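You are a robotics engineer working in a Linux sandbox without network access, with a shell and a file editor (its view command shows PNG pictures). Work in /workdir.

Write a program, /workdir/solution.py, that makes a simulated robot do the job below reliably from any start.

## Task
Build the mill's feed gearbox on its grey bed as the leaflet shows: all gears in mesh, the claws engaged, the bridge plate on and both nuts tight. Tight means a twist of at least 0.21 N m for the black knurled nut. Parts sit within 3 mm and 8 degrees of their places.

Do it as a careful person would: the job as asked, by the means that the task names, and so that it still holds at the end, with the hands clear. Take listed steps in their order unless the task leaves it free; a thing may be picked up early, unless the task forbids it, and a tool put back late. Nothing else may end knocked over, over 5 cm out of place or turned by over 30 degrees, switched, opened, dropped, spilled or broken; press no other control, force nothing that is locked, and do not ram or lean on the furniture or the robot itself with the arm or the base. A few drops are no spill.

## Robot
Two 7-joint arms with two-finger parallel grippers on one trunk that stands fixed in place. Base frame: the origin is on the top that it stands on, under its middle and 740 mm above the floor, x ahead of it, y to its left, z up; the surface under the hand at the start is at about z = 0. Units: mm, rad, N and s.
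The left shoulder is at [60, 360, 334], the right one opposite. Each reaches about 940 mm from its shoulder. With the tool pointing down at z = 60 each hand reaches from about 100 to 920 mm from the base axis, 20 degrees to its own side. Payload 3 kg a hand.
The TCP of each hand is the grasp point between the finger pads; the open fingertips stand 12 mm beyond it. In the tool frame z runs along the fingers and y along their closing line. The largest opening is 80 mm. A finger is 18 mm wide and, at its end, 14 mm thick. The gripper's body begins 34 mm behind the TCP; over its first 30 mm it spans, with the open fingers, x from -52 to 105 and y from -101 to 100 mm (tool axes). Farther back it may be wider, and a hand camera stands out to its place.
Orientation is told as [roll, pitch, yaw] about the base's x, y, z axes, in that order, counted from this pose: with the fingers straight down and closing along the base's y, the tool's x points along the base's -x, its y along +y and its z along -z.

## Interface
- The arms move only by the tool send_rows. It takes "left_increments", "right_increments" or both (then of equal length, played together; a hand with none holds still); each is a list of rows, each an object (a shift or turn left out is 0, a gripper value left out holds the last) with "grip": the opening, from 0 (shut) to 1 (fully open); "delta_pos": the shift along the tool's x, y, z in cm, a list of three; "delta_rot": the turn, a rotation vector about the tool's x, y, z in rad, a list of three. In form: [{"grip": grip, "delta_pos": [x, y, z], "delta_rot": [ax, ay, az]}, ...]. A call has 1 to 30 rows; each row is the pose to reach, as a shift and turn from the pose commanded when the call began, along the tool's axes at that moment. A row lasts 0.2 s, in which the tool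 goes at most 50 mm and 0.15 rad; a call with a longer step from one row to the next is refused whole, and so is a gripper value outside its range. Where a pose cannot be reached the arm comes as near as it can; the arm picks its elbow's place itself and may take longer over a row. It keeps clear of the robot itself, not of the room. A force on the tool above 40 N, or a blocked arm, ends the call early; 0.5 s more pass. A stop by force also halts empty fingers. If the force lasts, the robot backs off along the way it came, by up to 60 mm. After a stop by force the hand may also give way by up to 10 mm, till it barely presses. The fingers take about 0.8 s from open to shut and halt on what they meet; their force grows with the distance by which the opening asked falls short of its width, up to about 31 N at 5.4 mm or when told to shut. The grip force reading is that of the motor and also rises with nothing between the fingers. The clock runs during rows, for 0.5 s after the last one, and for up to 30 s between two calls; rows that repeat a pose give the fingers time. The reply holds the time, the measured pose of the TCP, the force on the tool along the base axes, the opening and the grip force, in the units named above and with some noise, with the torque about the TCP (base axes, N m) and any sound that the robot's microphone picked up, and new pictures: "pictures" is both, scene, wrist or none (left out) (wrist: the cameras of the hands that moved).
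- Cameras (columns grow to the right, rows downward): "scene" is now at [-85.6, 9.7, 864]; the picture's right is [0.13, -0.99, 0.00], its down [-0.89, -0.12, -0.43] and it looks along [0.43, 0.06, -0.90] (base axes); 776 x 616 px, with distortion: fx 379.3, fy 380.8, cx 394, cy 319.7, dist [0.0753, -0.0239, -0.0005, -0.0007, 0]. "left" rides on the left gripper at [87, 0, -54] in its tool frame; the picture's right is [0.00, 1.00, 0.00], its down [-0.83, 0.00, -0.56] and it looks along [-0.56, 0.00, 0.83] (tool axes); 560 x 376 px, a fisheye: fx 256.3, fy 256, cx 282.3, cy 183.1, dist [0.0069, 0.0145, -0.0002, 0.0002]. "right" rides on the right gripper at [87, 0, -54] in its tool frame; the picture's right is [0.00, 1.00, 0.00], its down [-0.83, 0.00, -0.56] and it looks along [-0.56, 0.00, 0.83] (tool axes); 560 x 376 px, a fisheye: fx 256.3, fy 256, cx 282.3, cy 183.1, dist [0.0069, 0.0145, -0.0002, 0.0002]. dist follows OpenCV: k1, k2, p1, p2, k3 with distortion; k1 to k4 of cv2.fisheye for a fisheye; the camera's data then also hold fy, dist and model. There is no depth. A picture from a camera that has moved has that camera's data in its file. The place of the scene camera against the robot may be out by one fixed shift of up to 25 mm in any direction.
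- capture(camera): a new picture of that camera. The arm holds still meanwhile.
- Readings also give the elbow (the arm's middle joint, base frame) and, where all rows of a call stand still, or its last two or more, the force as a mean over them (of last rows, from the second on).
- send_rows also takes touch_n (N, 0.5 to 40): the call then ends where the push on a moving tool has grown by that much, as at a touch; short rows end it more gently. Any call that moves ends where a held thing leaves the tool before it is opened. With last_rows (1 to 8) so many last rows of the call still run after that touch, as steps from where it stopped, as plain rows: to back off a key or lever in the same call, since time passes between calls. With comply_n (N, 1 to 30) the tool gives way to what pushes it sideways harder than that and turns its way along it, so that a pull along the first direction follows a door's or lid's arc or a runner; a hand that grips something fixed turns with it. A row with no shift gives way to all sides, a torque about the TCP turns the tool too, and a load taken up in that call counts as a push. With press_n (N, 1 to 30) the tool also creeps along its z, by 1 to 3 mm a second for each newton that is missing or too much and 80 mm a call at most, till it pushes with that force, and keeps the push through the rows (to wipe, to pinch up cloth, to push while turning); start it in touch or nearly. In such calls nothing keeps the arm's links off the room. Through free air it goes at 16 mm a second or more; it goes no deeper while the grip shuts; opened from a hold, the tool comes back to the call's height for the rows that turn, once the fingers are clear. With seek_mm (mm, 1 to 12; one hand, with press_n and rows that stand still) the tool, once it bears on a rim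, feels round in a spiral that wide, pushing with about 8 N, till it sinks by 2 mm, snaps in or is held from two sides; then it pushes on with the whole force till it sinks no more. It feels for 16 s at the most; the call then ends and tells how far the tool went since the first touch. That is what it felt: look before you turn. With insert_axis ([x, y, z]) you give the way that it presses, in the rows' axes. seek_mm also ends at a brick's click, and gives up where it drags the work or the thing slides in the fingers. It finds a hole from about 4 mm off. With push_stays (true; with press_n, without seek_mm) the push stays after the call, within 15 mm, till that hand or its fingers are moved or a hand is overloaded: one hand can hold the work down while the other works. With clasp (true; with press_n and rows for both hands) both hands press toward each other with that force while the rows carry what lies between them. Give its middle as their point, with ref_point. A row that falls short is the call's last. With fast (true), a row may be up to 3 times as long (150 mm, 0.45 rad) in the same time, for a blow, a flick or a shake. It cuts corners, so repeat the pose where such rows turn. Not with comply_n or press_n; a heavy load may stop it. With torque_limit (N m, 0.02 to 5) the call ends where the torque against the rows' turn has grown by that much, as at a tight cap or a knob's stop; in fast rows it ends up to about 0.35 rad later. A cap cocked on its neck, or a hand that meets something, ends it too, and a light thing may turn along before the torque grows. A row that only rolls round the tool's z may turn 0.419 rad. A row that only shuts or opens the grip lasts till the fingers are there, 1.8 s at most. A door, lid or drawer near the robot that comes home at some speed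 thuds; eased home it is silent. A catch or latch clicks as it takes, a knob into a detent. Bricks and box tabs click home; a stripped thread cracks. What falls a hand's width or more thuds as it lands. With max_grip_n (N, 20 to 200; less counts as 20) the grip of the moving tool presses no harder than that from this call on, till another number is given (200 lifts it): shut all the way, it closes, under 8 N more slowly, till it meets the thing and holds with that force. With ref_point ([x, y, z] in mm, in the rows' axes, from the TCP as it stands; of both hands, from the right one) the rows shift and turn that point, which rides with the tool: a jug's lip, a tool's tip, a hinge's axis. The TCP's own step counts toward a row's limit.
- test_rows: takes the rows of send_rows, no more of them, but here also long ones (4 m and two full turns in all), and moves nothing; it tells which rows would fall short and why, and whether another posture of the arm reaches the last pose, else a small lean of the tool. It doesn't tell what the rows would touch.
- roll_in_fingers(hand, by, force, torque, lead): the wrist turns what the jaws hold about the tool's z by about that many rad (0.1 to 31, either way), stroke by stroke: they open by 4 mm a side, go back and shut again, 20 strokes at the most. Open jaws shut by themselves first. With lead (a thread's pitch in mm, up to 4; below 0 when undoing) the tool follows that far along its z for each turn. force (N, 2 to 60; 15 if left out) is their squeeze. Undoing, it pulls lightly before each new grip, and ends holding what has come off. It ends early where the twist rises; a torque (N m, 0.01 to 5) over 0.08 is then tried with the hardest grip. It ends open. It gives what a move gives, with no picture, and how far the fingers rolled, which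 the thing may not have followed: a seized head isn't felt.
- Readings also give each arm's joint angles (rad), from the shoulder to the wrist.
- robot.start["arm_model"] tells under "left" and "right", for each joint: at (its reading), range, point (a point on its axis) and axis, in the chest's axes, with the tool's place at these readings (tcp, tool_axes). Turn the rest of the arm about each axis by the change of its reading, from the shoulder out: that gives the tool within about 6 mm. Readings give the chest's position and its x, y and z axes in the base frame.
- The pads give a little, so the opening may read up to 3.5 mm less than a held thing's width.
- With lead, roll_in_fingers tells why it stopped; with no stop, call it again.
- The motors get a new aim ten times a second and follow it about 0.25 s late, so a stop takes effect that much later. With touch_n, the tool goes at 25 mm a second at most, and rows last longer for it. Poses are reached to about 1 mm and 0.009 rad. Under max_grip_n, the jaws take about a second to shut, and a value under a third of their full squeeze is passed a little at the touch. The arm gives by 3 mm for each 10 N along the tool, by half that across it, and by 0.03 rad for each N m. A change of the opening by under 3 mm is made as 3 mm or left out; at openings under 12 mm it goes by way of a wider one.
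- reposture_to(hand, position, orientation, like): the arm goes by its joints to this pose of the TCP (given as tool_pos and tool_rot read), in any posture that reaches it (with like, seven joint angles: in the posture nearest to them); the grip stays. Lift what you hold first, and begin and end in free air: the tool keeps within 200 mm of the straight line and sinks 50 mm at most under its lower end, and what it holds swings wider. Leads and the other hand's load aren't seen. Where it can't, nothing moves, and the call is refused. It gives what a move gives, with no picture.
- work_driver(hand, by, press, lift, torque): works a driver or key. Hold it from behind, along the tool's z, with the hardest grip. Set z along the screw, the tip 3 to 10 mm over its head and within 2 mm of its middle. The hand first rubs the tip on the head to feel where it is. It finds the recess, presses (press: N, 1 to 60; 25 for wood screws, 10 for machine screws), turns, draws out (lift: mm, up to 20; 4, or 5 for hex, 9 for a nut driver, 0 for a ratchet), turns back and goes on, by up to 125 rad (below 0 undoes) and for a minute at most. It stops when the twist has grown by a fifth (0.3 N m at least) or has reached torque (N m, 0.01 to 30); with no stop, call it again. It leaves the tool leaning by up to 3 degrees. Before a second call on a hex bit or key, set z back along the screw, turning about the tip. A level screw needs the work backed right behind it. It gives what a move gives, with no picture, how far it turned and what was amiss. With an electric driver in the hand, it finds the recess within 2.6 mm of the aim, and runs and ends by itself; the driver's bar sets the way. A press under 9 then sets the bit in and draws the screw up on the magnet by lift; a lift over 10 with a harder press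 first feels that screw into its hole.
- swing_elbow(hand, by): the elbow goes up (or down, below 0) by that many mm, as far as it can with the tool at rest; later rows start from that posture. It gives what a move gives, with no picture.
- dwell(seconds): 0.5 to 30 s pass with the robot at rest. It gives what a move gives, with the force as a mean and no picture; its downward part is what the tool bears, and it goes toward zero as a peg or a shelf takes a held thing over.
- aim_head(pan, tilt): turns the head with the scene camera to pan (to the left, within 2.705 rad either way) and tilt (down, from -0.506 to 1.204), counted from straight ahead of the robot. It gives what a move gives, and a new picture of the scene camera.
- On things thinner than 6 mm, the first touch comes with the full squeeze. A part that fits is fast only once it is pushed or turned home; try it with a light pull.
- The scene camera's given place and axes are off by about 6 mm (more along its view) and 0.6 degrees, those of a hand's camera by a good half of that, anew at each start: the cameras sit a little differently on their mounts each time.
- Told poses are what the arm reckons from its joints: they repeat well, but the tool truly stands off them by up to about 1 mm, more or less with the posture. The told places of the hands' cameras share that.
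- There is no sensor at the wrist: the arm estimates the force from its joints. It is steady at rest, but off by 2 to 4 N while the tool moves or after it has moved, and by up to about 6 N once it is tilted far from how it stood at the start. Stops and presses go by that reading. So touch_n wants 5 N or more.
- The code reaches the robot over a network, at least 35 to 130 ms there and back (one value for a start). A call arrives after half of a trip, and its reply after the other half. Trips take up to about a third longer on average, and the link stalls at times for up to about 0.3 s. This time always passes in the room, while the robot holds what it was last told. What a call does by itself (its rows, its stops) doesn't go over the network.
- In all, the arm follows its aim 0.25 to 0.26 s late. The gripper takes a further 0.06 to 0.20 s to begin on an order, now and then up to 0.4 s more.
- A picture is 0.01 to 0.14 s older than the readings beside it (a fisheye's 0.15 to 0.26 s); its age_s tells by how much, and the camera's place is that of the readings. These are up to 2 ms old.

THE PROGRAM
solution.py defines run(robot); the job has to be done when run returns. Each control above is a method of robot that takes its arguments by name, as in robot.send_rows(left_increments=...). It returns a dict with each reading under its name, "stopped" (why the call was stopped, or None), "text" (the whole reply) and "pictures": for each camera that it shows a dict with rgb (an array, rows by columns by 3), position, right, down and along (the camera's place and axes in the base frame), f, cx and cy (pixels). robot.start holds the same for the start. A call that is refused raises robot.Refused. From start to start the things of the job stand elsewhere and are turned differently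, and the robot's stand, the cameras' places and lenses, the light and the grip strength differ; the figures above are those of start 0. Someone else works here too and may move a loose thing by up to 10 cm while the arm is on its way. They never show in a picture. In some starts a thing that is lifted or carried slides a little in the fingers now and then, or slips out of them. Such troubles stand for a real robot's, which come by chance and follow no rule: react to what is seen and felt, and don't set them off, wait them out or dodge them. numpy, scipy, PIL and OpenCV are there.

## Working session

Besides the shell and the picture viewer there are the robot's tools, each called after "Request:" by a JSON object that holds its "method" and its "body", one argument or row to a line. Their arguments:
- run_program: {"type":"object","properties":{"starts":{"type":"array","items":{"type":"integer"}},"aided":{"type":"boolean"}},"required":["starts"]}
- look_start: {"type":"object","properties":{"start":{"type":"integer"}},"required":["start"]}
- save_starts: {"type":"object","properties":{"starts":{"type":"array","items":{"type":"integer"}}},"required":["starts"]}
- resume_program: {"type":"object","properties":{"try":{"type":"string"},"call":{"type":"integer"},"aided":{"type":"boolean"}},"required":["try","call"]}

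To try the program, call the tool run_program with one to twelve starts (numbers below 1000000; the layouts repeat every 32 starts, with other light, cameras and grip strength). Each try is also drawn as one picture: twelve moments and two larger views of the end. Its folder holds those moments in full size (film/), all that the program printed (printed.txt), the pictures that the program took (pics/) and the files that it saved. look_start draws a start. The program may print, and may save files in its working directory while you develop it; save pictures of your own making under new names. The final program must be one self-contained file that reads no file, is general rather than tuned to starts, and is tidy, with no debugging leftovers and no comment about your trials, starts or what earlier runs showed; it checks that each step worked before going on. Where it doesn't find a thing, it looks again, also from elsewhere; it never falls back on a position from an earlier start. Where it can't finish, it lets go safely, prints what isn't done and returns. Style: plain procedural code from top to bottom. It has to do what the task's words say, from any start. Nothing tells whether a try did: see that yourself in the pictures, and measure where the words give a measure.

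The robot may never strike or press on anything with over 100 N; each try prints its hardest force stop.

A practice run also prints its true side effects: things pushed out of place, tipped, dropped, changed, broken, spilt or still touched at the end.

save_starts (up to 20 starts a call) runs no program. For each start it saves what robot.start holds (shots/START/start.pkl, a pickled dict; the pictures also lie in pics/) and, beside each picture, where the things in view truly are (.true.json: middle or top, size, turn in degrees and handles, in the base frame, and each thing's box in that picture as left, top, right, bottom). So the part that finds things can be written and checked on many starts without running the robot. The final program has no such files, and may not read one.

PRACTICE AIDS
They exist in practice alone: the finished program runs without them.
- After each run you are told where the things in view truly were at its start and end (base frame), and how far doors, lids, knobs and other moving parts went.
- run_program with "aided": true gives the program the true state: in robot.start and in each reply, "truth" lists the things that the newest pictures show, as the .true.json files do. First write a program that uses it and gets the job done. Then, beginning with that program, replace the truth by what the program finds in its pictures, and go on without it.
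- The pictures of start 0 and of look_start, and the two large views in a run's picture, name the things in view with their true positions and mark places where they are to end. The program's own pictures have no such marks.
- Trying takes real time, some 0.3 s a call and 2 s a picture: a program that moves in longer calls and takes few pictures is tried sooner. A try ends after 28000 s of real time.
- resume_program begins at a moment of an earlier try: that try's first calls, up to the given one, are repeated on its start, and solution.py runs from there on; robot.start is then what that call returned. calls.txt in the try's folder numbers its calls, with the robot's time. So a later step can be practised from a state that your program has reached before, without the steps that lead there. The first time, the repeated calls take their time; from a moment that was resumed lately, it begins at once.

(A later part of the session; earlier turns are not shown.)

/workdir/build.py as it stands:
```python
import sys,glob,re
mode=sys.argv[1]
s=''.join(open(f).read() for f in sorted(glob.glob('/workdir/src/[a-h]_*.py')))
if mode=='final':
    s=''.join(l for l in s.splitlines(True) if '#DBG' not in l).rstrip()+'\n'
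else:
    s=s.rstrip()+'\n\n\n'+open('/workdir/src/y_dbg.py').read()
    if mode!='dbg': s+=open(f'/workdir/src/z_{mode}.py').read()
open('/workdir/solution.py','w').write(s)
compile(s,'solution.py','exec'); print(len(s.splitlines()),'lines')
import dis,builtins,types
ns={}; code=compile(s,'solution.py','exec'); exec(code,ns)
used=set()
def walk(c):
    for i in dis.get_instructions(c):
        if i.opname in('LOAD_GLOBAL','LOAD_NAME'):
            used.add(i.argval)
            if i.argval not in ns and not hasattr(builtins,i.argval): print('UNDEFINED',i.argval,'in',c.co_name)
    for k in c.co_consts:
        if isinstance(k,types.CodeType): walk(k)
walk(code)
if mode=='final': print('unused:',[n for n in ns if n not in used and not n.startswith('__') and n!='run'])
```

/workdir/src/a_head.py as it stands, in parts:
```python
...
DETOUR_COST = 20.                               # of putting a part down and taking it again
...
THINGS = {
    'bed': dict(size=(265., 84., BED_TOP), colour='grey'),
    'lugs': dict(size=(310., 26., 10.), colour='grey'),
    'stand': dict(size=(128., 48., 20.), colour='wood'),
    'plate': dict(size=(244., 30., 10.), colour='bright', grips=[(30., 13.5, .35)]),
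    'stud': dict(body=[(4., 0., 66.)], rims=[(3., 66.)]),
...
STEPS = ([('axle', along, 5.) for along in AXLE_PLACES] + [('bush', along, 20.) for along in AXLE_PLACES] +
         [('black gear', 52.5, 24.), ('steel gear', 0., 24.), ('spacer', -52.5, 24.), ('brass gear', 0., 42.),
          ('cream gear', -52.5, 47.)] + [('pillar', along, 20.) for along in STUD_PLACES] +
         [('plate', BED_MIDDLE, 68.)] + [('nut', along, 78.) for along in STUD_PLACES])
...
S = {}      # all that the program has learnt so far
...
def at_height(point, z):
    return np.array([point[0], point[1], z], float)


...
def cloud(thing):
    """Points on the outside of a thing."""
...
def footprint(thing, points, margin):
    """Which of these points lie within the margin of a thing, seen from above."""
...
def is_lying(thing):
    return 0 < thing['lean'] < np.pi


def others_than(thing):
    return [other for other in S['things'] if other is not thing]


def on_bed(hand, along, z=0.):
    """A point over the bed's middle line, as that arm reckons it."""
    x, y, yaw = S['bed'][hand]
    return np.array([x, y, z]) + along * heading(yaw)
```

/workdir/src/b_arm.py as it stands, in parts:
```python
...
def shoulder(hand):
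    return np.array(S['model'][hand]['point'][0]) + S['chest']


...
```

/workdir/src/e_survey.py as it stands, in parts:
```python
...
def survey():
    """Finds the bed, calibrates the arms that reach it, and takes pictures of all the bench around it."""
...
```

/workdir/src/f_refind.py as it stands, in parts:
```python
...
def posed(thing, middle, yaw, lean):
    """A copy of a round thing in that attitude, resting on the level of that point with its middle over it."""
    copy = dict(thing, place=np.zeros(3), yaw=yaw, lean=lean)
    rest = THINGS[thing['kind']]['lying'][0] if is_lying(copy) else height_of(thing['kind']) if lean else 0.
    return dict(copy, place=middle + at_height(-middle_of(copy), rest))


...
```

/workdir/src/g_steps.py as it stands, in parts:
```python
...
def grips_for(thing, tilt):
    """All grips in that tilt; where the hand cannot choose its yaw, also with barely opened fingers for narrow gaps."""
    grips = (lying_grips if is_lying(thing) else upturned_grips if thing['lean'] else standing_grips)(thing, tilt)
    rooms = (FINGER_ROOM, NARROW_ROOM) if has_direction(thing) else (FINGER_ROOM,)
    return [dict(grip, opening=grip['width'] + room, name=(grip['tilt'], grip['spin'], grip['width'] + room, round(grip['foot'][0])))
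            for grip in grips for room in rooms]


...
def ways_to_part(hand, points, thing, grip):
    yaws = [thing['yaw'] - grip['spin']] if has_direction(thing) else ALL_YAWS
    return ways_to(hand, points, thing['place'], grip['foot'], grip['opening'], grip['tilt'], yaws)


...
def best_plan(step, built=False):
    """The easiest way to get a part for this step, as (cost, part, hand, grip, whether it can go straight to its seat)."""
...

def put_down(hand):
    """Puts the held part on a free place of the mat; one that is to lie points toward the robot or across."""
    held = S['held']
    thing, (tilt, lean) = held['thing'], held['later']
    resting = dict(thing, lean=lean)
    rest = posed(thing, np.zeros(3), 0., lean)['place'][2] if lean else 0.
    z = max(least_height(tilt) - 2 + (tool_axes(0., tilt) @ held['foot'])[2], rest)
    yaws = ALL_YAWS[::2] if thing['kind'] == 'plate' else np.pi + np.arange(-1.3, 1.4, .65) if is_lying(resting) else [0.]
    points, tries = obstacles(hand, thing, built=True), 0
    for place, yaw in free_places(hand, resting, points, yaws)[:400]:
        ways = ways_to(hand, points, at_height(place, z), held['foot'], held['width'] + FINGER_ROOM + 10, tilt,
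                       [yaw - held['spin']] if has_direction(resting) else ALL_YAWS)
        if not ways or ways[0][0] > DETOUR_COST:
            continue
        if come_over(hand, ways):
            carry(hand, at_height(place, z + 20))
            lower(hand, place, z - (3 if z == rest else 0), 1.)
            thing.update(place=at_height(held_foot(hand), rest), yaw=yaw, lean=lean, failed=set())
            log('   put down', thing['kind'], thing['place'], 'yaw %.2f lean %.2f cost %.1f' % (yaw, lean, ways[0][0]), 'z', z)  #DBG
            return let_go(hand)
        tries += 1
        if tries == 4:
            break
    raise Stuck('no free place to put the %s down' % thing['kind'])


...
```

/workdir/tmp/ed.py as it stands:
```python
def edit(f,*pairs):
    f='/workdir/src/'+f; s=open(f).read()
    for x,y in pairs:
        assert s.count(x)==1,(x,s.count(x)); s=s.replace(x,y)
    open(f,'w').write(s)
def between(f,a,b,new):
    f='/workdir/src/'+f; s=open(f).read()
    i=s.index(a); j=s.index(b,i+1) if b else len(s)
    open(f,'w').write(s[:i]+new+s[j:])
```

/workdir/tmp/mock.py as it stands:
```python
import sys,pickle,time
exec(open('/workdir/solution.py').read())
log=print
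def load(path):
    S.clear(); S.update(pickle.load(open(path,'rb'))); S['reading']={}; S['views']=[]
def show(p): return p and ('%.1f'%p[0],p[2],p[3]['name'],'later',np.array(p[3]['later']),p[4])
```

```bash
cd /workdir && cat > tmp/e1.py <<'E'
exec(open('/workdir/tmp/ed.py').read())
edit('g_steps.py',
("""def put_down(hand):
    \"\"\"Puts the held part on a free place of the mat; one that is to lie points toward the robot or across.\"\"\"
""","""def can_be_stood_up(hand, points, thing):
    return any(ways_to_part(hand, points, thing, grip) for grip in grips_for(thing, 0.) if not grip['later'][1])


def put_down(hand):
    \"\"\"Puts the held part on a free place of the mat; one that is to lie, so that it can be stood up from there.\"\"\"
"""),
("""        if not ways or ways[0][0] > DETOUR_COST:
            continue
""","""        if not ways or ways[0][0] > DETOUR_COST:
            continue
        if is_lying(resting) and not can_be_stood_up(hand, points, dict(resting, place=at_height(place, rest), yaw=yaw)):
            continue
"""))
E
python3 tmp/e1.py && python3 build.py dbg
```

```text
1555 lines
```

Request:
{"method": "run_program", "body": {
  "starts": [33,66,67],
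  "aided": true
}}

```text
start 33: the program ran to its end; ended at 1280 s after 667 calls; force stops 0; side effects: none; picture: runs/033_start33/film.png
truly, at the start (base frame, mm): steel axle middle [168.0, 245.0, 44.0], turned -91.0 degrees; flanged bush middle [425.0, 330.0, 24.0], turned -86.0 degrees; steel axle middle [168.0, 205.0, 44.0], turned -91.0 degrees; flanged bush middle [184.0, -18.0, 24.0], turned 21.0 degrees; steel axle middle [167.0, 165.0, 44.0], turned -91.0 degrees; flanged bush middle [359.0, 268.0, 24.0], turned -124.0 degrees; black gear middle [455.0, 34.0, 21.0], turned -45.0 degrees; steel gear middle [404.0, -373.0, 12.0], turned 1.0 degrees; brass gear middle [110.0, -229.0, 12.0], turned -170.0 degrees; short spacer middle [220.0, -228.0, 12.0], turned -126.0 degrees; cream gear middle [473.0, -262.0, 9.0], turned -100.0 degrees; blue pillar middle [434.0, -51.0, 24.0], turned 43.0 degrees; blue pillar middle [253.0, 154.0, 24.0], turned 173.0 degrees; bridge plate middle [354.0, -166.0, 5.0], turned -85.0 degrees; black knurled nut middle [179.0, 65.0, 9.0], turned 70.0 degrees; black knurled nut middle [453.0, 154.0, 9.0], turned -61.0 degrees
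truly, at the end (base frame, mm): flanged bush middle [267.0, 10.0, 44.0], turned -130.0 degrees; flanged bush middle [267.0, -95.0, 44.0], turned -131.0 degrees; black gear middle [267.0, 10.0, 45.0], turned -116.0 degrees; steel gear middle [267.0, -42.0, 36.0], turned 78.0 degrees; brass gear middle [267.0, -42.0, 54.0], turned -154.0 degrees; short spacer middle [267.0, -95.0, 36.0], turned -49.0 degrees; cream gear middle [267.0, -95.0, 56.0], turned -39.0 degrees; blue pillar middle [267.0, 58.0, 44.0], turned 58.0 degrees; blue pillar middle [267.0, -158.0, 44.0], turned 143.0 degrees; bridge plate middle [267.0, -50.0, 72.0], turned -90.0 degrees; black knurled nut middle [267.0, -158.0, 86.0], turned 27.0 degrees; black knurled nut middle [267.0, 57.0, 86.0], turned -44.0 degrees; gearbox leaflet middle [631.0, -50.0, 133.0], turned -90.0 degrees; graduated dial middle [252.0, -500.0, 10.0], turned -90.0 degrees
The gearbox is built.

start 66: the program ran to its end; ended at 1318 s after 673 calls; force stops 0; side effects: none; picture: runs/033_start66/film.png
truly, at the start (base frame, mm): steel axle middle [354.0, 318.0, 44.0], turned -92.0 degrees; flanged bush middle [440.0, 203.0, 24.0], turned 65.0 degrees; steel axle middle [353.0, 278.0, 44.0], turned -92.0 degrees; flanged bush middle [499.0, 366.0, 24.0], turned -110.0 degrees; steel axle middle [351.0, 238.0, 44.0], turned -92.0 degrees; flanged bush middle [85.0, 93.0, 24.0], turned -113.0 degrees; black gear middle [206.0, -275.0, 21.0], turned 156.0 degrees; steel gear middle [43.0, -199.0, 12.0], turned 62.0 degrees; brass gear middle [318.0, -244.0, 12.0], turned 35.0 degrees; short spacer middle [382.0, -329.0, 12.0], turned -17.0 degrees; cream gear middle [118.0, 24.0, 9.0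], turned 95.0 degrees; blue pillar middle [518.0, 263.0, 24.0], turned 81.0 degrees; blue pillar middle [231.0, 358.0, 24.0], turned 17.0 degrees; bridge plate middle [419.0, -54.0, 5.0], turned -73.0 degrees; black knurled nut middle [330.0, 8.0, 9.0], turned 102.0 degrees; black knurled nut middle [406.0, -250.0, 9.0], turned 153.0 degrees
truly, at the end (base frame, mm): steel axle middle [267.0, -45.0, 43.0], turned -168.0 degrees; steel axle middle [267.0, 8.0, 43.0], turned -122.0 degrees; flanged bush middle [267.0, 60.0, 44.0], turned -153.0 degrees; steel axle middle [267.0, 60.0, 43.0], turned -105.0 degrees; black gear middle [267.0, 61.0, 45.0], turned 5.0 degrees; steel gear middle [267.0, 8.0, 36.0], turned 93.0 degrees; brass gear middle [267.0, 8.0, 54.0], turned 78.0 degrees; cream gear middle [267.0, -45.0, 56.0], turned 1.0 degrees; blue pillar middle [267.0, 107.0, 44.0], turned 80.0 degrees; blue pillar middle [267.0, -108.0, 44.0], turned -73.0 degrees; bridge plate middle [267.0, 1.0, 72.0], turned -90.0 degrees; black knurled nut middle [267.0, -107.0, 86.0], turned -95.0 degrees; black knurled nut middle [267.0, 108.0, 86.0], turned -61.0 degrees; gearbox leaflet middle [620.0, -55.0, 133.0], turned -92.0 degrees; bridge clamp middle [237.0, 680.0, 10.0], turned -94.0 degrees; thick washer middle [302.0, 740.0, 3.0], turned -90.0 degrees
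The gearbox is built.

start 67: the program ran to its end; ended at 733 s after 452 calls; force stops 0; side effects: none; picture: runs/033_start67/film.png
truly, at the start (base frame, mm): flanged bush middle [445.0, 179.0, 24.0], turned -19.0 degrees; steel axle middle [301.0, 195.0, 44.0], turned -53.0 degrees; flanged bush middle [526.0, 245.0, 24.0], turned 19.0 degrees; steel axle middle [325.0, 163.0, 44.0], turned -53.0 degrees; flanged bush middle [340.0, 352.0, 24.0], turned 47.0 degrees; black gear middle [349.0, -218.0, 21.0], turned 168.0 degrees; brass gear middle [393.0, -290.0, 12.0], turned 123.0 degrees; short spacer middle [338.0, -20.0, 12.0], turned -56.0 degrees; blue pillar middle [445.0, -192.0, 24.0], turned 85.0 degrees; bridge plate middle [397.0, -26.0, 5.0], turned -85.0 degrees; black knurled nut middle [338.0, -139.0, 9.0], turned 84.0 degrees; black knurled nut middle [344.0, -432.0, 9.0], turned 108.0 degrees; gearbox leaflet middle [625.0, -104.0, 133.0], turned -95.0 degrees; axle stand middle [301.0, 195.0, 10.0], turned -53.0 degrees
truly, at the end (base frame, mm): steel gear middle [266.0, -42.0, 36.0], turned 165.0 degrees; brass gear middle [267.0, -42.0, 54.0], turned 159.0 degrees; cream gear middle [266.0, -94.0, 56.0], turned -106.0 degrees; blue pillar middle [101.0, 197.0, 11.0], turned 99.0 degrees; blue pillar middle [267.0, 57.0, 44.0], turned 130.0 degrees; bridge plate middle [397.0, -26.0, 5.0], turned -85.0 degrees; axle stand middle [301.0, 194.0, 10.0], turned -53.0 degrees; locating pin middle [257.0, 850.0, 26.0], turned -90.0 degrees; locating pin middle [257.0, 890.0, 26.0], turned -90.0 degrees; locating pin middle [257.0, 810.0, 26.0], turned -90.0 degrees; locating pin middle [257.0, 930.0, 26.0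], turned -90.0 degrees; locating pin stand middle [257.0, 870.0, 10.0], turned -90.0 degrees; bridge clamp middle [237.0, 715.0, 10.0], turned -85.0 degrees; bored steel block middle [257.0, 1025.0, 18.0], turned 5.0 degrees; bridge clamp middle [237.0, 630.0, 10.0], turned -94.0 degrees; thick washer middle [302.0, 690.0, 3.0], turned -90.0 degrees
Stopped: no way to take the pillar. Not done: pillar, plate, nut, nut.
```

```bash
cd /workdir; for s in 33 66 67; do echo == $s; grep -E "DROPPED|CANDIDATE|SEEK|FAILED|TOUCHED|MOVED|plate later|put down|refused|ON PIN|turned|STOP|SOUND|SLID" runs/033_start$s/log.txt | cut -c1-220; done; tail -30 runs/033_start67/log.txt | cut -c1-220
```

```text
== 33
plate later 6.436965455911341
   STOP send_rows stopped in row 5 (left hand): it sank and bears again, or is held from two sides; the commanded pose is now the measured one [array([ 144.9, -852.8,  380.1]), array([264.6, -96.3,  65.2])]
   SEEK [265.54 -96.21  23.01] 377.5 stopped in row 5 (left hand): it sank and bears again, or is held from two sides; the commanded pose is now the measured one
   ON PIN bush [266.93 -94.81  18.4 ] 0.83 0.33 [([267.0, -95.0, 44.0], [20.0, 67.0], 0, -150.0)]
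   STOP send_rows stopped in row 5 (right hand): it sank and bears again, or is held from two sides; the commanded pose is now the measured one [array([266.4, -43.2,  47.9]), array([145.2, 852.6, 379.9])]
   SEEK [266.47 -42.75  23.  ] 468.4 stopped in row 5 (right hand): it sank and bears again, or is held from two sides; the commanded pose is now the measured one
   put down brass gear [399.82  57.1    0.  ] yaw 0.00 lean 0.00 cost 7.0 z 0.0
   STOP send_rows stopped in row 5 (right hand): it sank and bears again, or is held from two sides; the commanded pose is now the measured one [array([266.7, -96.1,  65.8]), array([145. , 852.7, 380.3])]
   SEEK [266.73 -95.7   52.2 ] 634.7 stopped in row 5 (right hand): it sank and bears again, or is held from two sides; the commanded pose is now the measured one
   SEEK [265.47 -92.55  50.5 ] 653.6 None
   ON PIN cream gear [267.19 -95.03  45.6 ] 0.52 0.82 [([267.0, -95.0, 56.0], [47.0, 66.0], 0, -39.0)]
   turned 39.0 2
   turned 38.4 2
== 66
plate later 3.1265033444930053
   CANDIDATE 0 bush [440.   204.28   0.  ] -0.31 [440.9  193.08  23.5 ] lean 0.00 yaw 0.00 truly [([359.0, 172.0, 24.0], 0)]
   CANDIDATE 1 bush [360.   173.28   0.  ] 1.43 [359.3  172.98  23.5 ] lean 0.00 yaw 0.00 truly [([359.0, 172.0, 24.0], 0)]
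   put down steel gear [440.31 167.47   0.  ] yaw 0.00 lean 0.00 cost 8.7 z 0.0
   STOP send_rows stopped in row 5 (right hand): it sank and bears again, or is held from two sides; the commanded pose is now the measured one [array([267.8, -50.4,  64.8]), array([145.3, 852.9, 380.1])]
   SEEK [267.82 -49.26  51.11] 652.6 stopped in row 5 (right hand): it sank and bears again, or is held from two sides; the commanded pose is now the measured one
   STOP send_rows stopped in row 5 (right hand): it sank and bears again, or is held from two sides; the commanded pose is now the measured one [array([267.3,   0.2,  90.4]), array([145.1, 852.9, 380. ])]
   SEEK [267.34   0.58  76.8 ] 784.6 stopped in row 5 (right hand): it sank and bears again, or is held from two sides; the commanded pose is now the measured one
   turned 41.6 2
   turned 38.7 2
== 67
plate later 7.719371350790784
   STOP send_rows stopped in row 5 (right hand): it sank and bears again, or is held from two sides; the commanded pose is now the measured one [array([267. , -43.2,  48.4]), array([144.9, 852.2, 380.2])]
   SEEK [266.63 -43.15  23.6 ] 431.5 stopped in row 5 (right hand): it sank and bears again, or is held from two sides; the commanded pose is now the measured one
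   STOP send_rows stopped in row 5 (right hand): it sank and bears again, or is held from two sides; the commanded pose is now the measured one [array([266.9, -43.2,  68.5]), array([144.8, 852.5, 379.8])]
   SEEK [267.08 -42.77  49.4 ] 510.1 stopped in row 5 (right hand): it sank and bears again, or is held from two sides; the commanded pose is now the measured one
   SEEK [266.33 -43.25  40.2 ] 530.7 None
   STOP send_rows stopped in row 5 (left hand): it sank and bears again, or is held from two sides; the commanded pose is now the measured one [array([ 145.1, -852.5,  380.5]), array([266.3, -93.4,  60. ])]
   SEEK [266.35 -93.58  46.8 ] 576.2 stopped in row 5 (left hand): it sank and bears again, or is held from two sides; the commanded pose is now the measured one
   STOP send_rows stopped in row 5 (right hand): it sank and bears again, or is held from two sides; the commanded pose is now the measured one [array([267.2,  56.7,  62.1]), array([146. , 852.7, 379.9])]
   SEEK [267.3   56.93  19.9 ] 621.3 stopped in row 5 (right hand): it sank and bears again, or is held from two sides; the commanded pose is now the measured one
   STOP send_rows stopped in row 4 (left hand): the held thing left the tool; the commanded pose is now the measured one [array([ 145.5, -852.5,  379.7]), array([132.6, 203.6, 165.3])]
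DROPPED pillar [132.99 202.94 119.91] 653.1 stopped in row 4 (left hand): the held thing left the tool; the commanded pose is now the measured one
   CANDIDATE 0 pillar [132.99 202.94   0.  ] 0.87 [101.59 198.04  10.  ] lean 1.57 yaw 0.14 truly [([101.0, 197.0, 11.0], 90)]
   CANDIDATE 1 pillar [ 87.   197.84   0.  ] 0.92 [102.2  197.84  10.  ] lean 1.57 yaw 0.14 truly [([101.0, 197.0, 11.0], 90)]
   down [-0.1  -0.07 55.1 ] stopped in row 22  [0.4, -1.1, 2.7]
   STOP send_rows stopped in row 5 (left hand): it sank and bears again, or is held from two sides; the commanded pose is now the measured one [array([ 145.1, -852.5,  380.5]), array([266.3, -93.4,  60. ])]
   SEEK [266.35 -93.58  46.8 ] 576.2 stopped in row 5 (left hand): it sank and bears again, or is held from two sides; the commanded pose is now the measured one
   down [ 0.27 -0.2  46.9 ]  [0.0, 0.7, 3.2]
SAVE step11 t 580.7
('pillar', 100.0, 20.0) right (0.0, 0.0, 34.0, 0) [ 444.   -192.36    0.  ] lean 0.00 cost 2.2 True t 580.7
   fit pillar [ 444.7  -192.86    0.  ] moved [ 0.7 -0.5  0. ] 0.00 score 0.77 truth 0.9
      try lean 0.00 yaw 0.00 floor 0 [ 444.7  -192.86   24.  ] filled 0.82 [0.77] [0.48] spread 0.0 => 1.29
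      try lean 1.57 yaw 0.52 floor 0 [ 455.2  -188.86   10.  ] filled 0.62 [0.39] [0.1] spread 0.0 => 0.71
   grip right width 20.5 [0.1  0.26 0.2 ]
   down [ 0.33 -0.42 84.7 ] stopped in row 9 ( [-0.2, 1.8, -0.8]
   STOP send_rows stopped in row 5 (right hand): it sank and bears again, or is held from two sides; the commanded pose is now the measured one [array([267.2,  56.7,  62.1]), array([146. , 852.7, 379.9])]
   SEEK [267.3   56.93  19.9 ] 621.3 stopped in row 5 (right hand): it sank and bears again, or is held from two sides; the commanded pose is now the measured one
   down [ 0.2  0.3 19.9]  [1.8, -0.3, 1.4]
SAVE step12 t 625.7
('pillar', -115.0, 20.0) left (0.55, 0.0, 34.0, -23) [132.   201.64   0.  ] lean 0.00 cost 9.9 True t 625.7
   fit pillar [132.9  203.54   0.  ] moved [0.9 1.9 0. ] 0.00 score 0.79 truth 0.6
      try lean 0.00 yaw 0.00 floor 0 [132.8  203.44  24.  ] filled 0.62 [0.79] [0.51] spread 0.0 => 1.13
      try lean 1.57 yaw 0.52 floor 0 [147.9  202.44  10.  ] filled 0.36 [0.39] [0.09] spread 0.0 => 0.45
   grip left width 20.3 [-0.8   0.06  0.47]
   STOP send_rows stopped in row 4 (left hand): the held thing left the tool; the commanded pose is now the measured one [array([ 145.5, -852.5,  379.7]), array([132.6, 203.6, 165.3])]
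DROPPED pillar [132.99 202.94 119.91] 653.1 stopped in row 4 (left hand): the held thing left the tool; the commanded pose is now the measured one
      try lean 0.00 yaw 0.00 floor 0 [116.89 200.34  24.  ] filled 0.36 [0.42 0.44] [0.12 0.14] spread 1.6 => 0.47
      try lean 1.57 yaw 0.26 floor 0 [101.59 198.04  10.  ] filled 0.43 [0.63 0.81] [0.37 0.52] spread 0.4 => 0.87
   CANDIDATE 0 pillar [132.99 202.94   0.  ] 0.87 [101.59 198.04  10.  ] lean 1.57 yaw 0.14 truly [([101.0, 197.0, 11.0], 90)]
   test_rows right [137.15 235.02 260.  ] row 1 (row 1: the arm would meet the other arm; short by 151.0 mm and 0.244 rad; no clear posture reaches the 
   test_rows right [-71.56 225.4  260.  ] row 1 (row 1: the arm would meet the other arm; short by 356.0 mm and 0.576 rad; no clear posture reaches the 
      try lean 0.00 yaw 0.00 floor 0 [ 84.5  199.24  24.  ] filled 0.54 [0.37 0.41] [0.07 0.11] spread 4.9 => 0.56
      try lean 1.57 yaw 0.26 floor 0 [102.2  197.84  10.  ] filled 0.57 [0.57 0.61] [0.38 0.38] spread 2.1 => 0.92
   CANDIDATE 1 pillar [ 87.   197.84   0.  ] 0.92 [102.2  197.84  10.  ] lean 1.57 yaw 0.14 truly [([101.0, 197.0, 11.0], 90)]
```

```bash
cd /workdir && ls runs/*/survey.state; nproc; free -g | head -2; python3 -c "
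import pickle
L=pickle.load(open('tmp/layouts.pkl','rb')); print(type(L),len(L)); x=L[3] if not isinstance(L,dict) else L[list(L)[3]]; print(type(x)); print(str(x)[:1500])"
```

```text
runs/011_start32/survey.state
runs/011_start44/survey.state
runs/011_start49/survey.state
runs/011_start53/survey.state
runs/012_start32/survey.state
runs/014_start32/survey.state
runs/017_start32/survey.state
runs/019_start33/survey.state
runs/019_start34/survey.state
runs/019_start44/survey.state
runs/019_start53/survey.state
runs/031_start64/survey.state
runs/032_start66/survey.state
runs/032_start67/survey.state
runs/032_start68/survey.state
runs/032_start69/survey.state
runs/032_start70/survey.state
runs/032_start71/survey.state
runs/033_start33/survey.state
runs/033_start66/survey.state
runs/033_start67/survey.state
2
               total        used        free      shared  buff/cache   available
Mem:               3           0           3           0           0           3
<class 'dict'> 32
<class 'list'>
[{'name': 'steel axle', 'centre': [277.0, 227.0, 44.0], 'size': [10.0, 10.0, 76.0], 'yaw': -53.0, 'tilt': 0, 'foot_top_z': [6.0, 82.0]}, {'name': 'flanged bush', 'centre': [445.0, 179.0, 24.0], 'size': [25.0, 25.0, 47.0], 'yaw': -19.0, 'tilt': 0, 'foot_top_z': [0.0, 47.0], 'box': [311, -28, 333, -8]}, {'name': 'steel axle', 'centre': [301.0, 195.0, 44.0], 'size': [10.0, 10.0, 76.0], 'yaw': -53.0, 'tilt': 0, 'foot_top_z': [6.0, 82.0], 'box': [327, -115, 345, -101]}, {'name': 'flanged bush', 'centre': [526.0, 245.0, 24.0], 'size': [25.0, 25.0, 47.0], 'yaw': 19.0, 'tilt': 0, 'foot_top_z': [0.0, 47.0], 'box': [352, 28, 377, 46]}, {'name': 'steel axle', 'centre': [325.0, 163.0, 44.0], 'size': [10.0, 10.0, 76.0], 'yaw': -53.0, 'tilt': 0, 'foot_top_z': [6.0, 82.0], 'box': [304, -116,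 325, -89]}, {'name': 'flanged bush', 'centre': [340.0, 352.0, 24.0], 'size': [25.0, 25.0, 47.0], 'yaw': 47.0, 'tilt': 0, 'foot_top_z': [0.0, 47.0], 'box': [411, -81, 459, -43]}, {'name': 'black gear', 'centre': [349.0, -218.0, 21.0], 'size': [40.0, 39.0, 42.0], 'yaw': 168.0, 'tilt': 0, 'foot_top_z': [0.0, 42.0], 'box': [48, -61, 103, -9]}, {'name': 'steel gear', 'centre': [166.0, 33.0, 12.0], 'size': [74.0, 74.0, 23.0], 'yaw': 47.0, 'tilt': 0, 'foot_top_z': [0.0, 23.0]}, {'name': 'brass gear', 'centre': [393.0, -290.0, 12.0], 'size': [44.0, 44.0, 24.0], 'yaw': 123.0, 'tilt': 0, 'foot_top_z': [0.0, 24.0], 'box': [35, -22, 72, 20]}, {'name': 'short spacer', 'centre': [338.0, -20.0, 12.0], 'size': [25.0, 2
```

View /workdir/runs/033_start67/film.png

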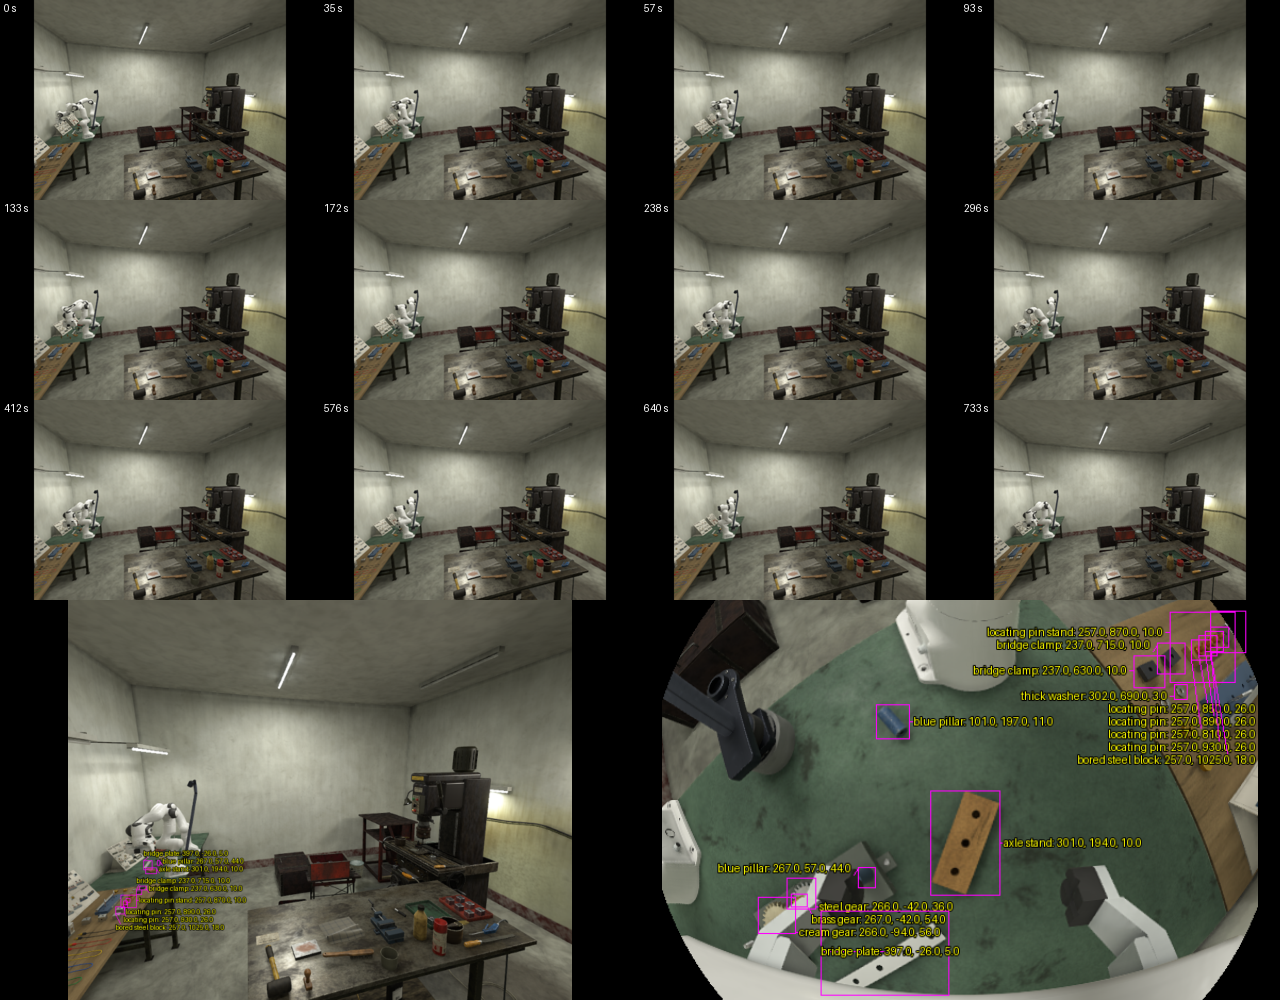

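```bash
cd /workdir && python3 -c "
import pickle
L=pickle.load(open('tmp/layouts.pkl','rb'))
print(sorted({t['name'] for l in L.values() for t in l}))
for k in sorted(L): print(k,len(L[k]),[(t['centre'][:2],t['yaw']) for t in L[k] if 'bed' in t['name']], sum(t['name'] in('steel axle','flanged bush','black gear','steel gear','brass gear','short spacer','cream gear','blue pillar','bridge plate','black knurled nut') for t in L[k]))
"; ls tmp | head -80
```

```text
['axle stand', 'black gear', 'black knurled nut', 'blue pillar', 'brass gear', 'brass thumb nut', 'bridge plate', 'cream gear', 'flanged bush', 'gearbox leaflet', 'graduated dial', 'handwheel leaflet', 'red handwheel', 'short spacer', 'steel axle', 'steel gear']
0 16 [] 16
1 16 [] 16
2 16 [] 16
3 16 [] 16
4 16 [] 16
5 16 [] 16
6 16 [] 15
7 16 [] 16
8 16 [] 16
9 16 [] 16
10 16 [] 16
11 16 [] 16
12 16 [] 15
13 16 [] 16
14 16 [] 16
15 16 [] 16
16 16 [] 16
17 16 [] 16
18 16 [] 14
19 16 [] 13
20 16 [] 16
21 16 [] 15
22 16 [] 16
23 16 [] 16
24 16 [] 16
25 16 [] 16
26 16 [] 16
27 16 [] 16
28 14 [] 11
29 16 [] 16
30 16 [] 15
31 16 [] 16
a.py
b.py
b_arm_numeric.py
ba.py
beds.py
c.py
cal.py
det.py
e1.py
ed.py
edge.py
fix0_left.npy
fix0_right.npy
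geo.py
hm.py
ik.py
ik2.py
ik3.py
layouts.pkl
lv.py
m.png
m2.png
mock.py
p1.py
stat.py
sv.py
```

```bash
cd /workdir && cat > tmp/cov.py <<'E'
exec(open('/workdir/tmp/mock.py').read())
import copy,collections
rng=np.random.default_rng(int(sys.argv[2]) if len(sys.argv)>2 else 0)
paths=['033_start33','033_start66','033_start67','032_start68','032_start69','032_start70','032_start71']
res=collections.Counter(); fails=[]
t0=time.time()
for n in range(int(sys.argv[1])):
    p=paths[n%len(paths)]; load('/workdir/runs/%s/survey.state'%p)
    k=rng.choice([0,1,2,3,4,5,6,8,11,12,14,15]); step=STEPS[k]; h=S['hands'][0]
    for kind,along,seat in STEPS[:k]:
        c=[t for t in S['things'] if t['kind']==kind and t['loose']]; c[rng.integers(len(c))].update(place=on_bed(h,along,seat),loose=False,yaw=S['bed'][h][2])
    c=[t for t in S['things'] if t['kind']==step[0] and t['loose']]; th=c[rng.integers(len(c))]
    for o in c:
        if o is not th: o['loose']=False
    while True:
        mid=at_height(th['place']+rng.normal(0,45,3),0); yaw=rng.uniform(-np.pi,np.pi)
        lean=np.pi if step[0]=='nut' and rng.random()<.5 else np.pi/2-THINGS[step[0]]['lying'][1]
        ly=posed(th,mid,yaw,lean); pts=cloud(ly)
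        if any(footprint(o,pts,0.).any() for o in others_than(th)): continue
        if any(np.linalg.norm(pts[:,:2]-c[:2],axis=1).min()<r for c,r in ((shoulder('left'),85),(shoulder('right'),85),(S['chest'],50))): continue
        break
    th.update(ly)
    plan=best_plan(step)
    tag='none' if plan is None else 'direct' if plan[4] else 'stand' if not plan[3]['later'][1] else 'tip' if lean==np.pi and plan[3]['later'][1]<2 else 'relay'
    res[step[0],tag]+=1
    if plan is None:
        near=sorted((KDTree(cloud(o)[:,:2]).query(pts[:,:2])[0].min().round(),o['kind']) for o in others_than(th))[:2]
        print(p,step[0],mid.round(),'yaw %.2f lean %.2f'%(yaw,lean),near)
print(sorted(res.items())); print('none',sum(v for k,v in res.items() if k[1]=='none'),'of',sum(res.values()),time.time()-t0)
E
python3 tmp/cov.py 200
```

```text
033_start66 axle [307. 269.   0.] yaw 1.39 lean 1.57 [(np.float64(10.0), 'stand'), (np.float64(32.0), 'axle')]
032_start70 axle [165. 364.   0.] yaw -1.26 lean 1.57 [(np.float64(7.0), 'stand'), (np.float64(130.0), 'pillar')]
032_start68 axle [231. 148.   0.] yaw 1.46 lean 1.57 [(np.float64(0.0), 'stand'), (np.float64(10.0), 'bush')]
032_start69 axle [291. 131.   0.] yaw -2.72 lean 1.57 [(np.float64(7.0), 'stand'), (np.float64(8.0), 'lugs')]
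032_start70 axle [270. 321.   0.] yaw -1.52 lean 1.57 [(np.float64(25.0), 'stand'), (np.float64(34.0), 'pillar')]
032_start68 pillar [574. 160.   0.] yaw -0.98 lean 1.57 [(np.float64(120.0), 'pillar'), (np.float64(191.0), 'nut')]
032_start70 axle [157. 293.   0.] yaw -2.25 lean 1.57 [(np.float64(5.0), 'stand'), (np.float64(118.0), 'bed')]
032_start71 axle [ 3. 86.  0.] yaw -3.10 lean 1.57 [(np.float64(43.0), 'stand'), (np.float64(70.0), 'bush')]
032_start69 axle [193. 219.   0.] yaw 3.07 lean 1.57 [(np.float64(14.0), 'pillar'), (np.float64(21.0), 'stand')]
032_start71 pillar [199. 308.   0.] yaw -2.60 lean 1.57 [(np.float64(50.0), 'nut'), (np.float64(118.0), 'stand')]
032_start68 spacer [ 379. -492.    0.] yaw 1.27 lean 1.57 [(np.float64(212.0), 'brass gear'), (np.float64(287.0), 'lugs')]
032_start69 pillar [ 12. 201.   0.] yaw -0.15 lean 1.57 [(np.float64(197.0), 'stand'), (np.float64(218.0), 'bed')]
032_start71 bush [136.  11.   0.] yaw 2.05 lean 1.67 [(np.float64(18.0), 'bed'), (np.float64(49.0), 'lugs')]
032_start69 nut [198. -39.   0.] yaw -1.59 lean 1.57 [(np.float64(12.0), 'bed'), (np.float64(17.0), 'steel gear')]
033_start66 black gear [ 212. -303.    0.] yaw -0.93 lean 1.81 [(np.float64(81.0), 'brass gear'), (np.float64(127.0), 'lugs')]
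033_start67 spacer [355.  15.   0.] yaw -1.87 lean 1.57 [(np.float64(10.0), 'plate'), (np.float64(31.0), 'bed')]
032_start68 axle [287. 190.   0.] yaw -1.34 lean 1.57 [(np.float64(19.0), 'bush'), (np.float64(35.0), 'nut')]
032_start70 axle [264. 374.   0.] yaw 2.02 lean 1.57 [(np.float64(32.0), 'stand'), (np.float64(37.0), 'pillar')]
032_start71 pillar [263. 205.   0.] yaw -0.91 lean 1.57 [(np.float64(7.0), 'nut'), (np.float64(47.0), 'lugs')]
033_start33 spacer [ 209. -402.    0.] yaw 0.29 lean 1.57 [(np.float64(165.0), 'brass gear'), (np.float64(166.0), 'plate')]
032_start71 axle [ 29. 146.   0.] yaw 2.48 lean 1.57 [(np.float64(10.0), 'stand'), (np.float64(29.0), 'axle')]
032_start70 bush [530. 268.   0.] yaw -2.05 lean 1.67 [(np.float64(120.0), 'plate'), (np.float64(139.0), 'nut')]
033_start33 axle [135. 294.   0.] yaw -2.59 lean 1.57 [(np.float64(23.0), 'stand'), (np.float64(84.0), 'axle')]
032_start68 bush [482. 199.   0.] yaw -1.89 lean 1.67 [(np.float64(6.0), 'pillar'), (np.float64(56.0), 'pillar')]
032_start68 axle [174. 113.   0.] yaw 2.17 lean 1.57 [(np.float64(15.0), 'stand'), (np.float64(26.0), 'bed')]
032_start70 axle [172. 326.   0.] yaw -1.25 lean 1.57 [(np.float64(4.0), 'stand'), (np.float64(111.0), 'lugs')]
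033_start33 spacer [ 214. -209.    0.] yaw 2.48 lean 1.57 [(np.float64(15.0), 'bed'), (np.float64(25.0), 'lugs')]
032_start69 bush [497. -19.   0.] yaw -0.81 lean 1.67 [(np.float64(106.0), 'black gear'), (np.float64(118.0), 'plate')]
033_start67 pillar [ 324. -197.    0.] yaw -2.83 lean 1.57 [(np.float64(9.0), 'bed'), (np.float64(19.0), 'lugs')]
032_start69 axle [212. 286.   0.] yaw 1.42 lean 1.57 [(np.float64(54.0), 'stand'), (np.float64(69.0), 'pillar')]
032_start70 axle [183. 374.   0.] yaw -1.96 lean 1.57 [(np.float64(9.0), 'stand'), (np.float64(63.0), 'axle')]
032_start71 nut [ 145. -187.    0.] yaw -1.28 lean 1.57 [(np.float64(50.0), 'bed'), (np.float64(54.0), 'lugs')]
033_start66 axle [401. 240.   0.] yaw 1.89 lean 1.57 [(np.float64(9.0), 'stand'), (np.float64(10.0), 'bush')]
033_start67 axle [217. 241.   0.] yaw 2.21 lean 1.57 [(np.float64(10.0), 'stand'), (np.float64(30.0), 'axle')]
032_start69 black gear [ 503. -192.    0.] yaw -1.18 lean 1.81 [(np.float64(103.0), 'spacer'), (np.float64(118.0), 'plate')]
032_start71 axle [120. 160.   0.] yaw 1.89 lean 1.57 [(np.float64(2.0), 'stand'), (np.float64(22.0), 'axle')]
032_start68 nut [165.  -8.   0.] yaw 1.27 lean 1.57 [(np.float64(44.0), 'bed'), (np.float64(56.0), 'steel gear')]
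032_start69 pillar [ 43. -69.   0.] yaw -2.30 lean 1.57 [(np.float64(120.0), 'nut'), (np.float64(158.0), 'bed')]
032_start71 bush [303.  49.   0.] yaw 1.56 lean 1.67 [(np.float64(9.0), 'plate'), (np.float64(31.0), 'bed')]
033_start33 axle [203. 317.   0.] yaw 2.00 lean 1.57 [(np.float64(25.0), 'stand'), (np.float64(85.0), 'axle')]
032_start70 bush [535. 236.   0.] yaw -0.96 lean 1.67 [(np.float64(119.0), 'plate'), (np.float64(121.0), 'nut')]
032_start71 bush [113.  21.   0.] yaw -1.45 lean 1.67 [(np.float64(52.0), 'bed'), (np.float64(73.0), 'stand')]
033_start66 bush [ 50. 105.   0.] yaw -2.29 lean 1.67 [(np.float64(60.0), 'cream gear'), (np.float64(150.0), 'bed')]
032_start68 axle [231. 210.   0.] yaw 1.62 lean 1.57 [(np.float64(6.0), 'stand'), (np.float64(15.0), 'bush')]
033_start67 axle [189. 244.   0.] yaw 1.21 lean 1.57 [(np.float64(30.0), 'pillar'), (np.float64(50.0), 'stand')]
032_start69 nut [196.  22.   0.] yaw -2.22 lean 1.57 [(np.float64(15.0), 'bed'), (np.float64(37.0), 'black gear')]
032_start70 axle [286. 278.   0.] yaw -1.99 lean 1.57 [(np.float64(4.0), 'pillar'), (np.float64(18.0), 'stand')]
032_start71 bush [478. 156.   0.] yaw 0.55 lean 1.67 [(np.float64(96.0), 'plate'), (np.float64(106.0), 'pillar')]
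033_start33 pillar [318. 104.   0.] yaw -1.05 lean 1.57 [(np.float64(8.0), 'bed'), (np.float64(23.0), 'lugs')]
033_start67 axle [338. 123.   0.] yaw 3.04 lean 1.57 [(np.float64(1.0), 'stand'), (np.float64(18.0), 'plate')]
032_start70 axle [221. 424.   0.] yaw -1.69 lean 1.57 [(np.float64(34.0), 'stand'), (np.float64(95.0), 'axle')]
033_start33 axle [203. 286.   0.] yaw -1.39 lean 1.57 [(np.float64(8.0), 'stand'), (np.float64(52.0), 'axle')]
033_start66 nut [360.  51.   0.] yaw -1.03 lean 1.57 [(np.float64(37.0), 'bed'), (np.float64(50.0), 'steel gear')]
032_start68 axle [124. 211.   0.] yaw 0.62 lean 1.57 [(np.float64(6.0), 'stand'), (np.float64(27.0), 'axle')]
033_start33 bush [178. -88.   0.] yaw 1.34 lean 1.67 [(np.float64(34.0), 'bed'), (np.float64(65.0), 'lugs')]
033_start67 axle [231. 266.   0.] yaw -0.26 lean 1.57 [(np.float64(3.0), 'stand'), (np.float64(83.0), 'pillar')]
033_start33 pillar [395. -74.   0.] yaw 2.16 lean 1.57 [(np.float64(12.0), 'plate'), (np.float64(64.0), 'bed')]
032_start68 spacer [ 343. -505.    0.] yaw 1.20 lean 1.57 [(np.float64(237.0), 'brass gear'), (np.float64(290.0), 'lugs')]
032_start71 axle [ 39. 160.   0.] yaw -1.04 lean 1.57 [(np.float64(8.0), 'stand'), (np.float64(27.0), 'axle')]
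032_start69 bush [519.  -5.   0.] yaw -0.62 lean 1.67 [(np.float64(128.0), 'black gear'), (np.float64(139.0), 'plate')]
033_start66 bush [561. 185.   0.] yaw -2.04 lean 1.67 [(np.float64(58.0), 'pillar'), (np.float64(175.0), 'stand')]
033_start67 pillar [122. 172.   0.] yaw -2.60 lean 1.57 [(np.float64(110.0), 'stand'), (np.float64(122.0), 'bed')]
033_start33 axle [ 54. 241.   0.] yaw -0.05 lean 1.57 [(np.float64(52.0), 'stand'), (np.float64(169.0), 'pillar')]
033_start66 pillar [205. 391.   0.] yaw -2.09 lean 1.57 [(np.float64(122.0), 'stand'), (np.float64(218.0), 'lugs')]
[(('axle', 'direct'), 3), (('axle', 'none'), 30), (('axle', 'relay'), 12), (('black gear', 'direct'), 3), (('black gear', 'none'), 2), (('black gear', 'relay'), 7), (('bush', 'direct'), 18), (('bush', 'none'), 12), (('bush', 'relay'), 20), (('nut', 'none'), 5), (('nut', 'relay'), 13), (('nut', 'stand'), 9), (('nut', 'tip'), 17), (('pillar', 'direct'), 11), (('pillar', 'none'), 10), (('pillar', 'relay'), 12), (('spacer', 'none'), 5), (('spacer', 'relay'), 7), (('spacer', 'stand'), 4)]
none 64 of 200 41.67252016067505
```

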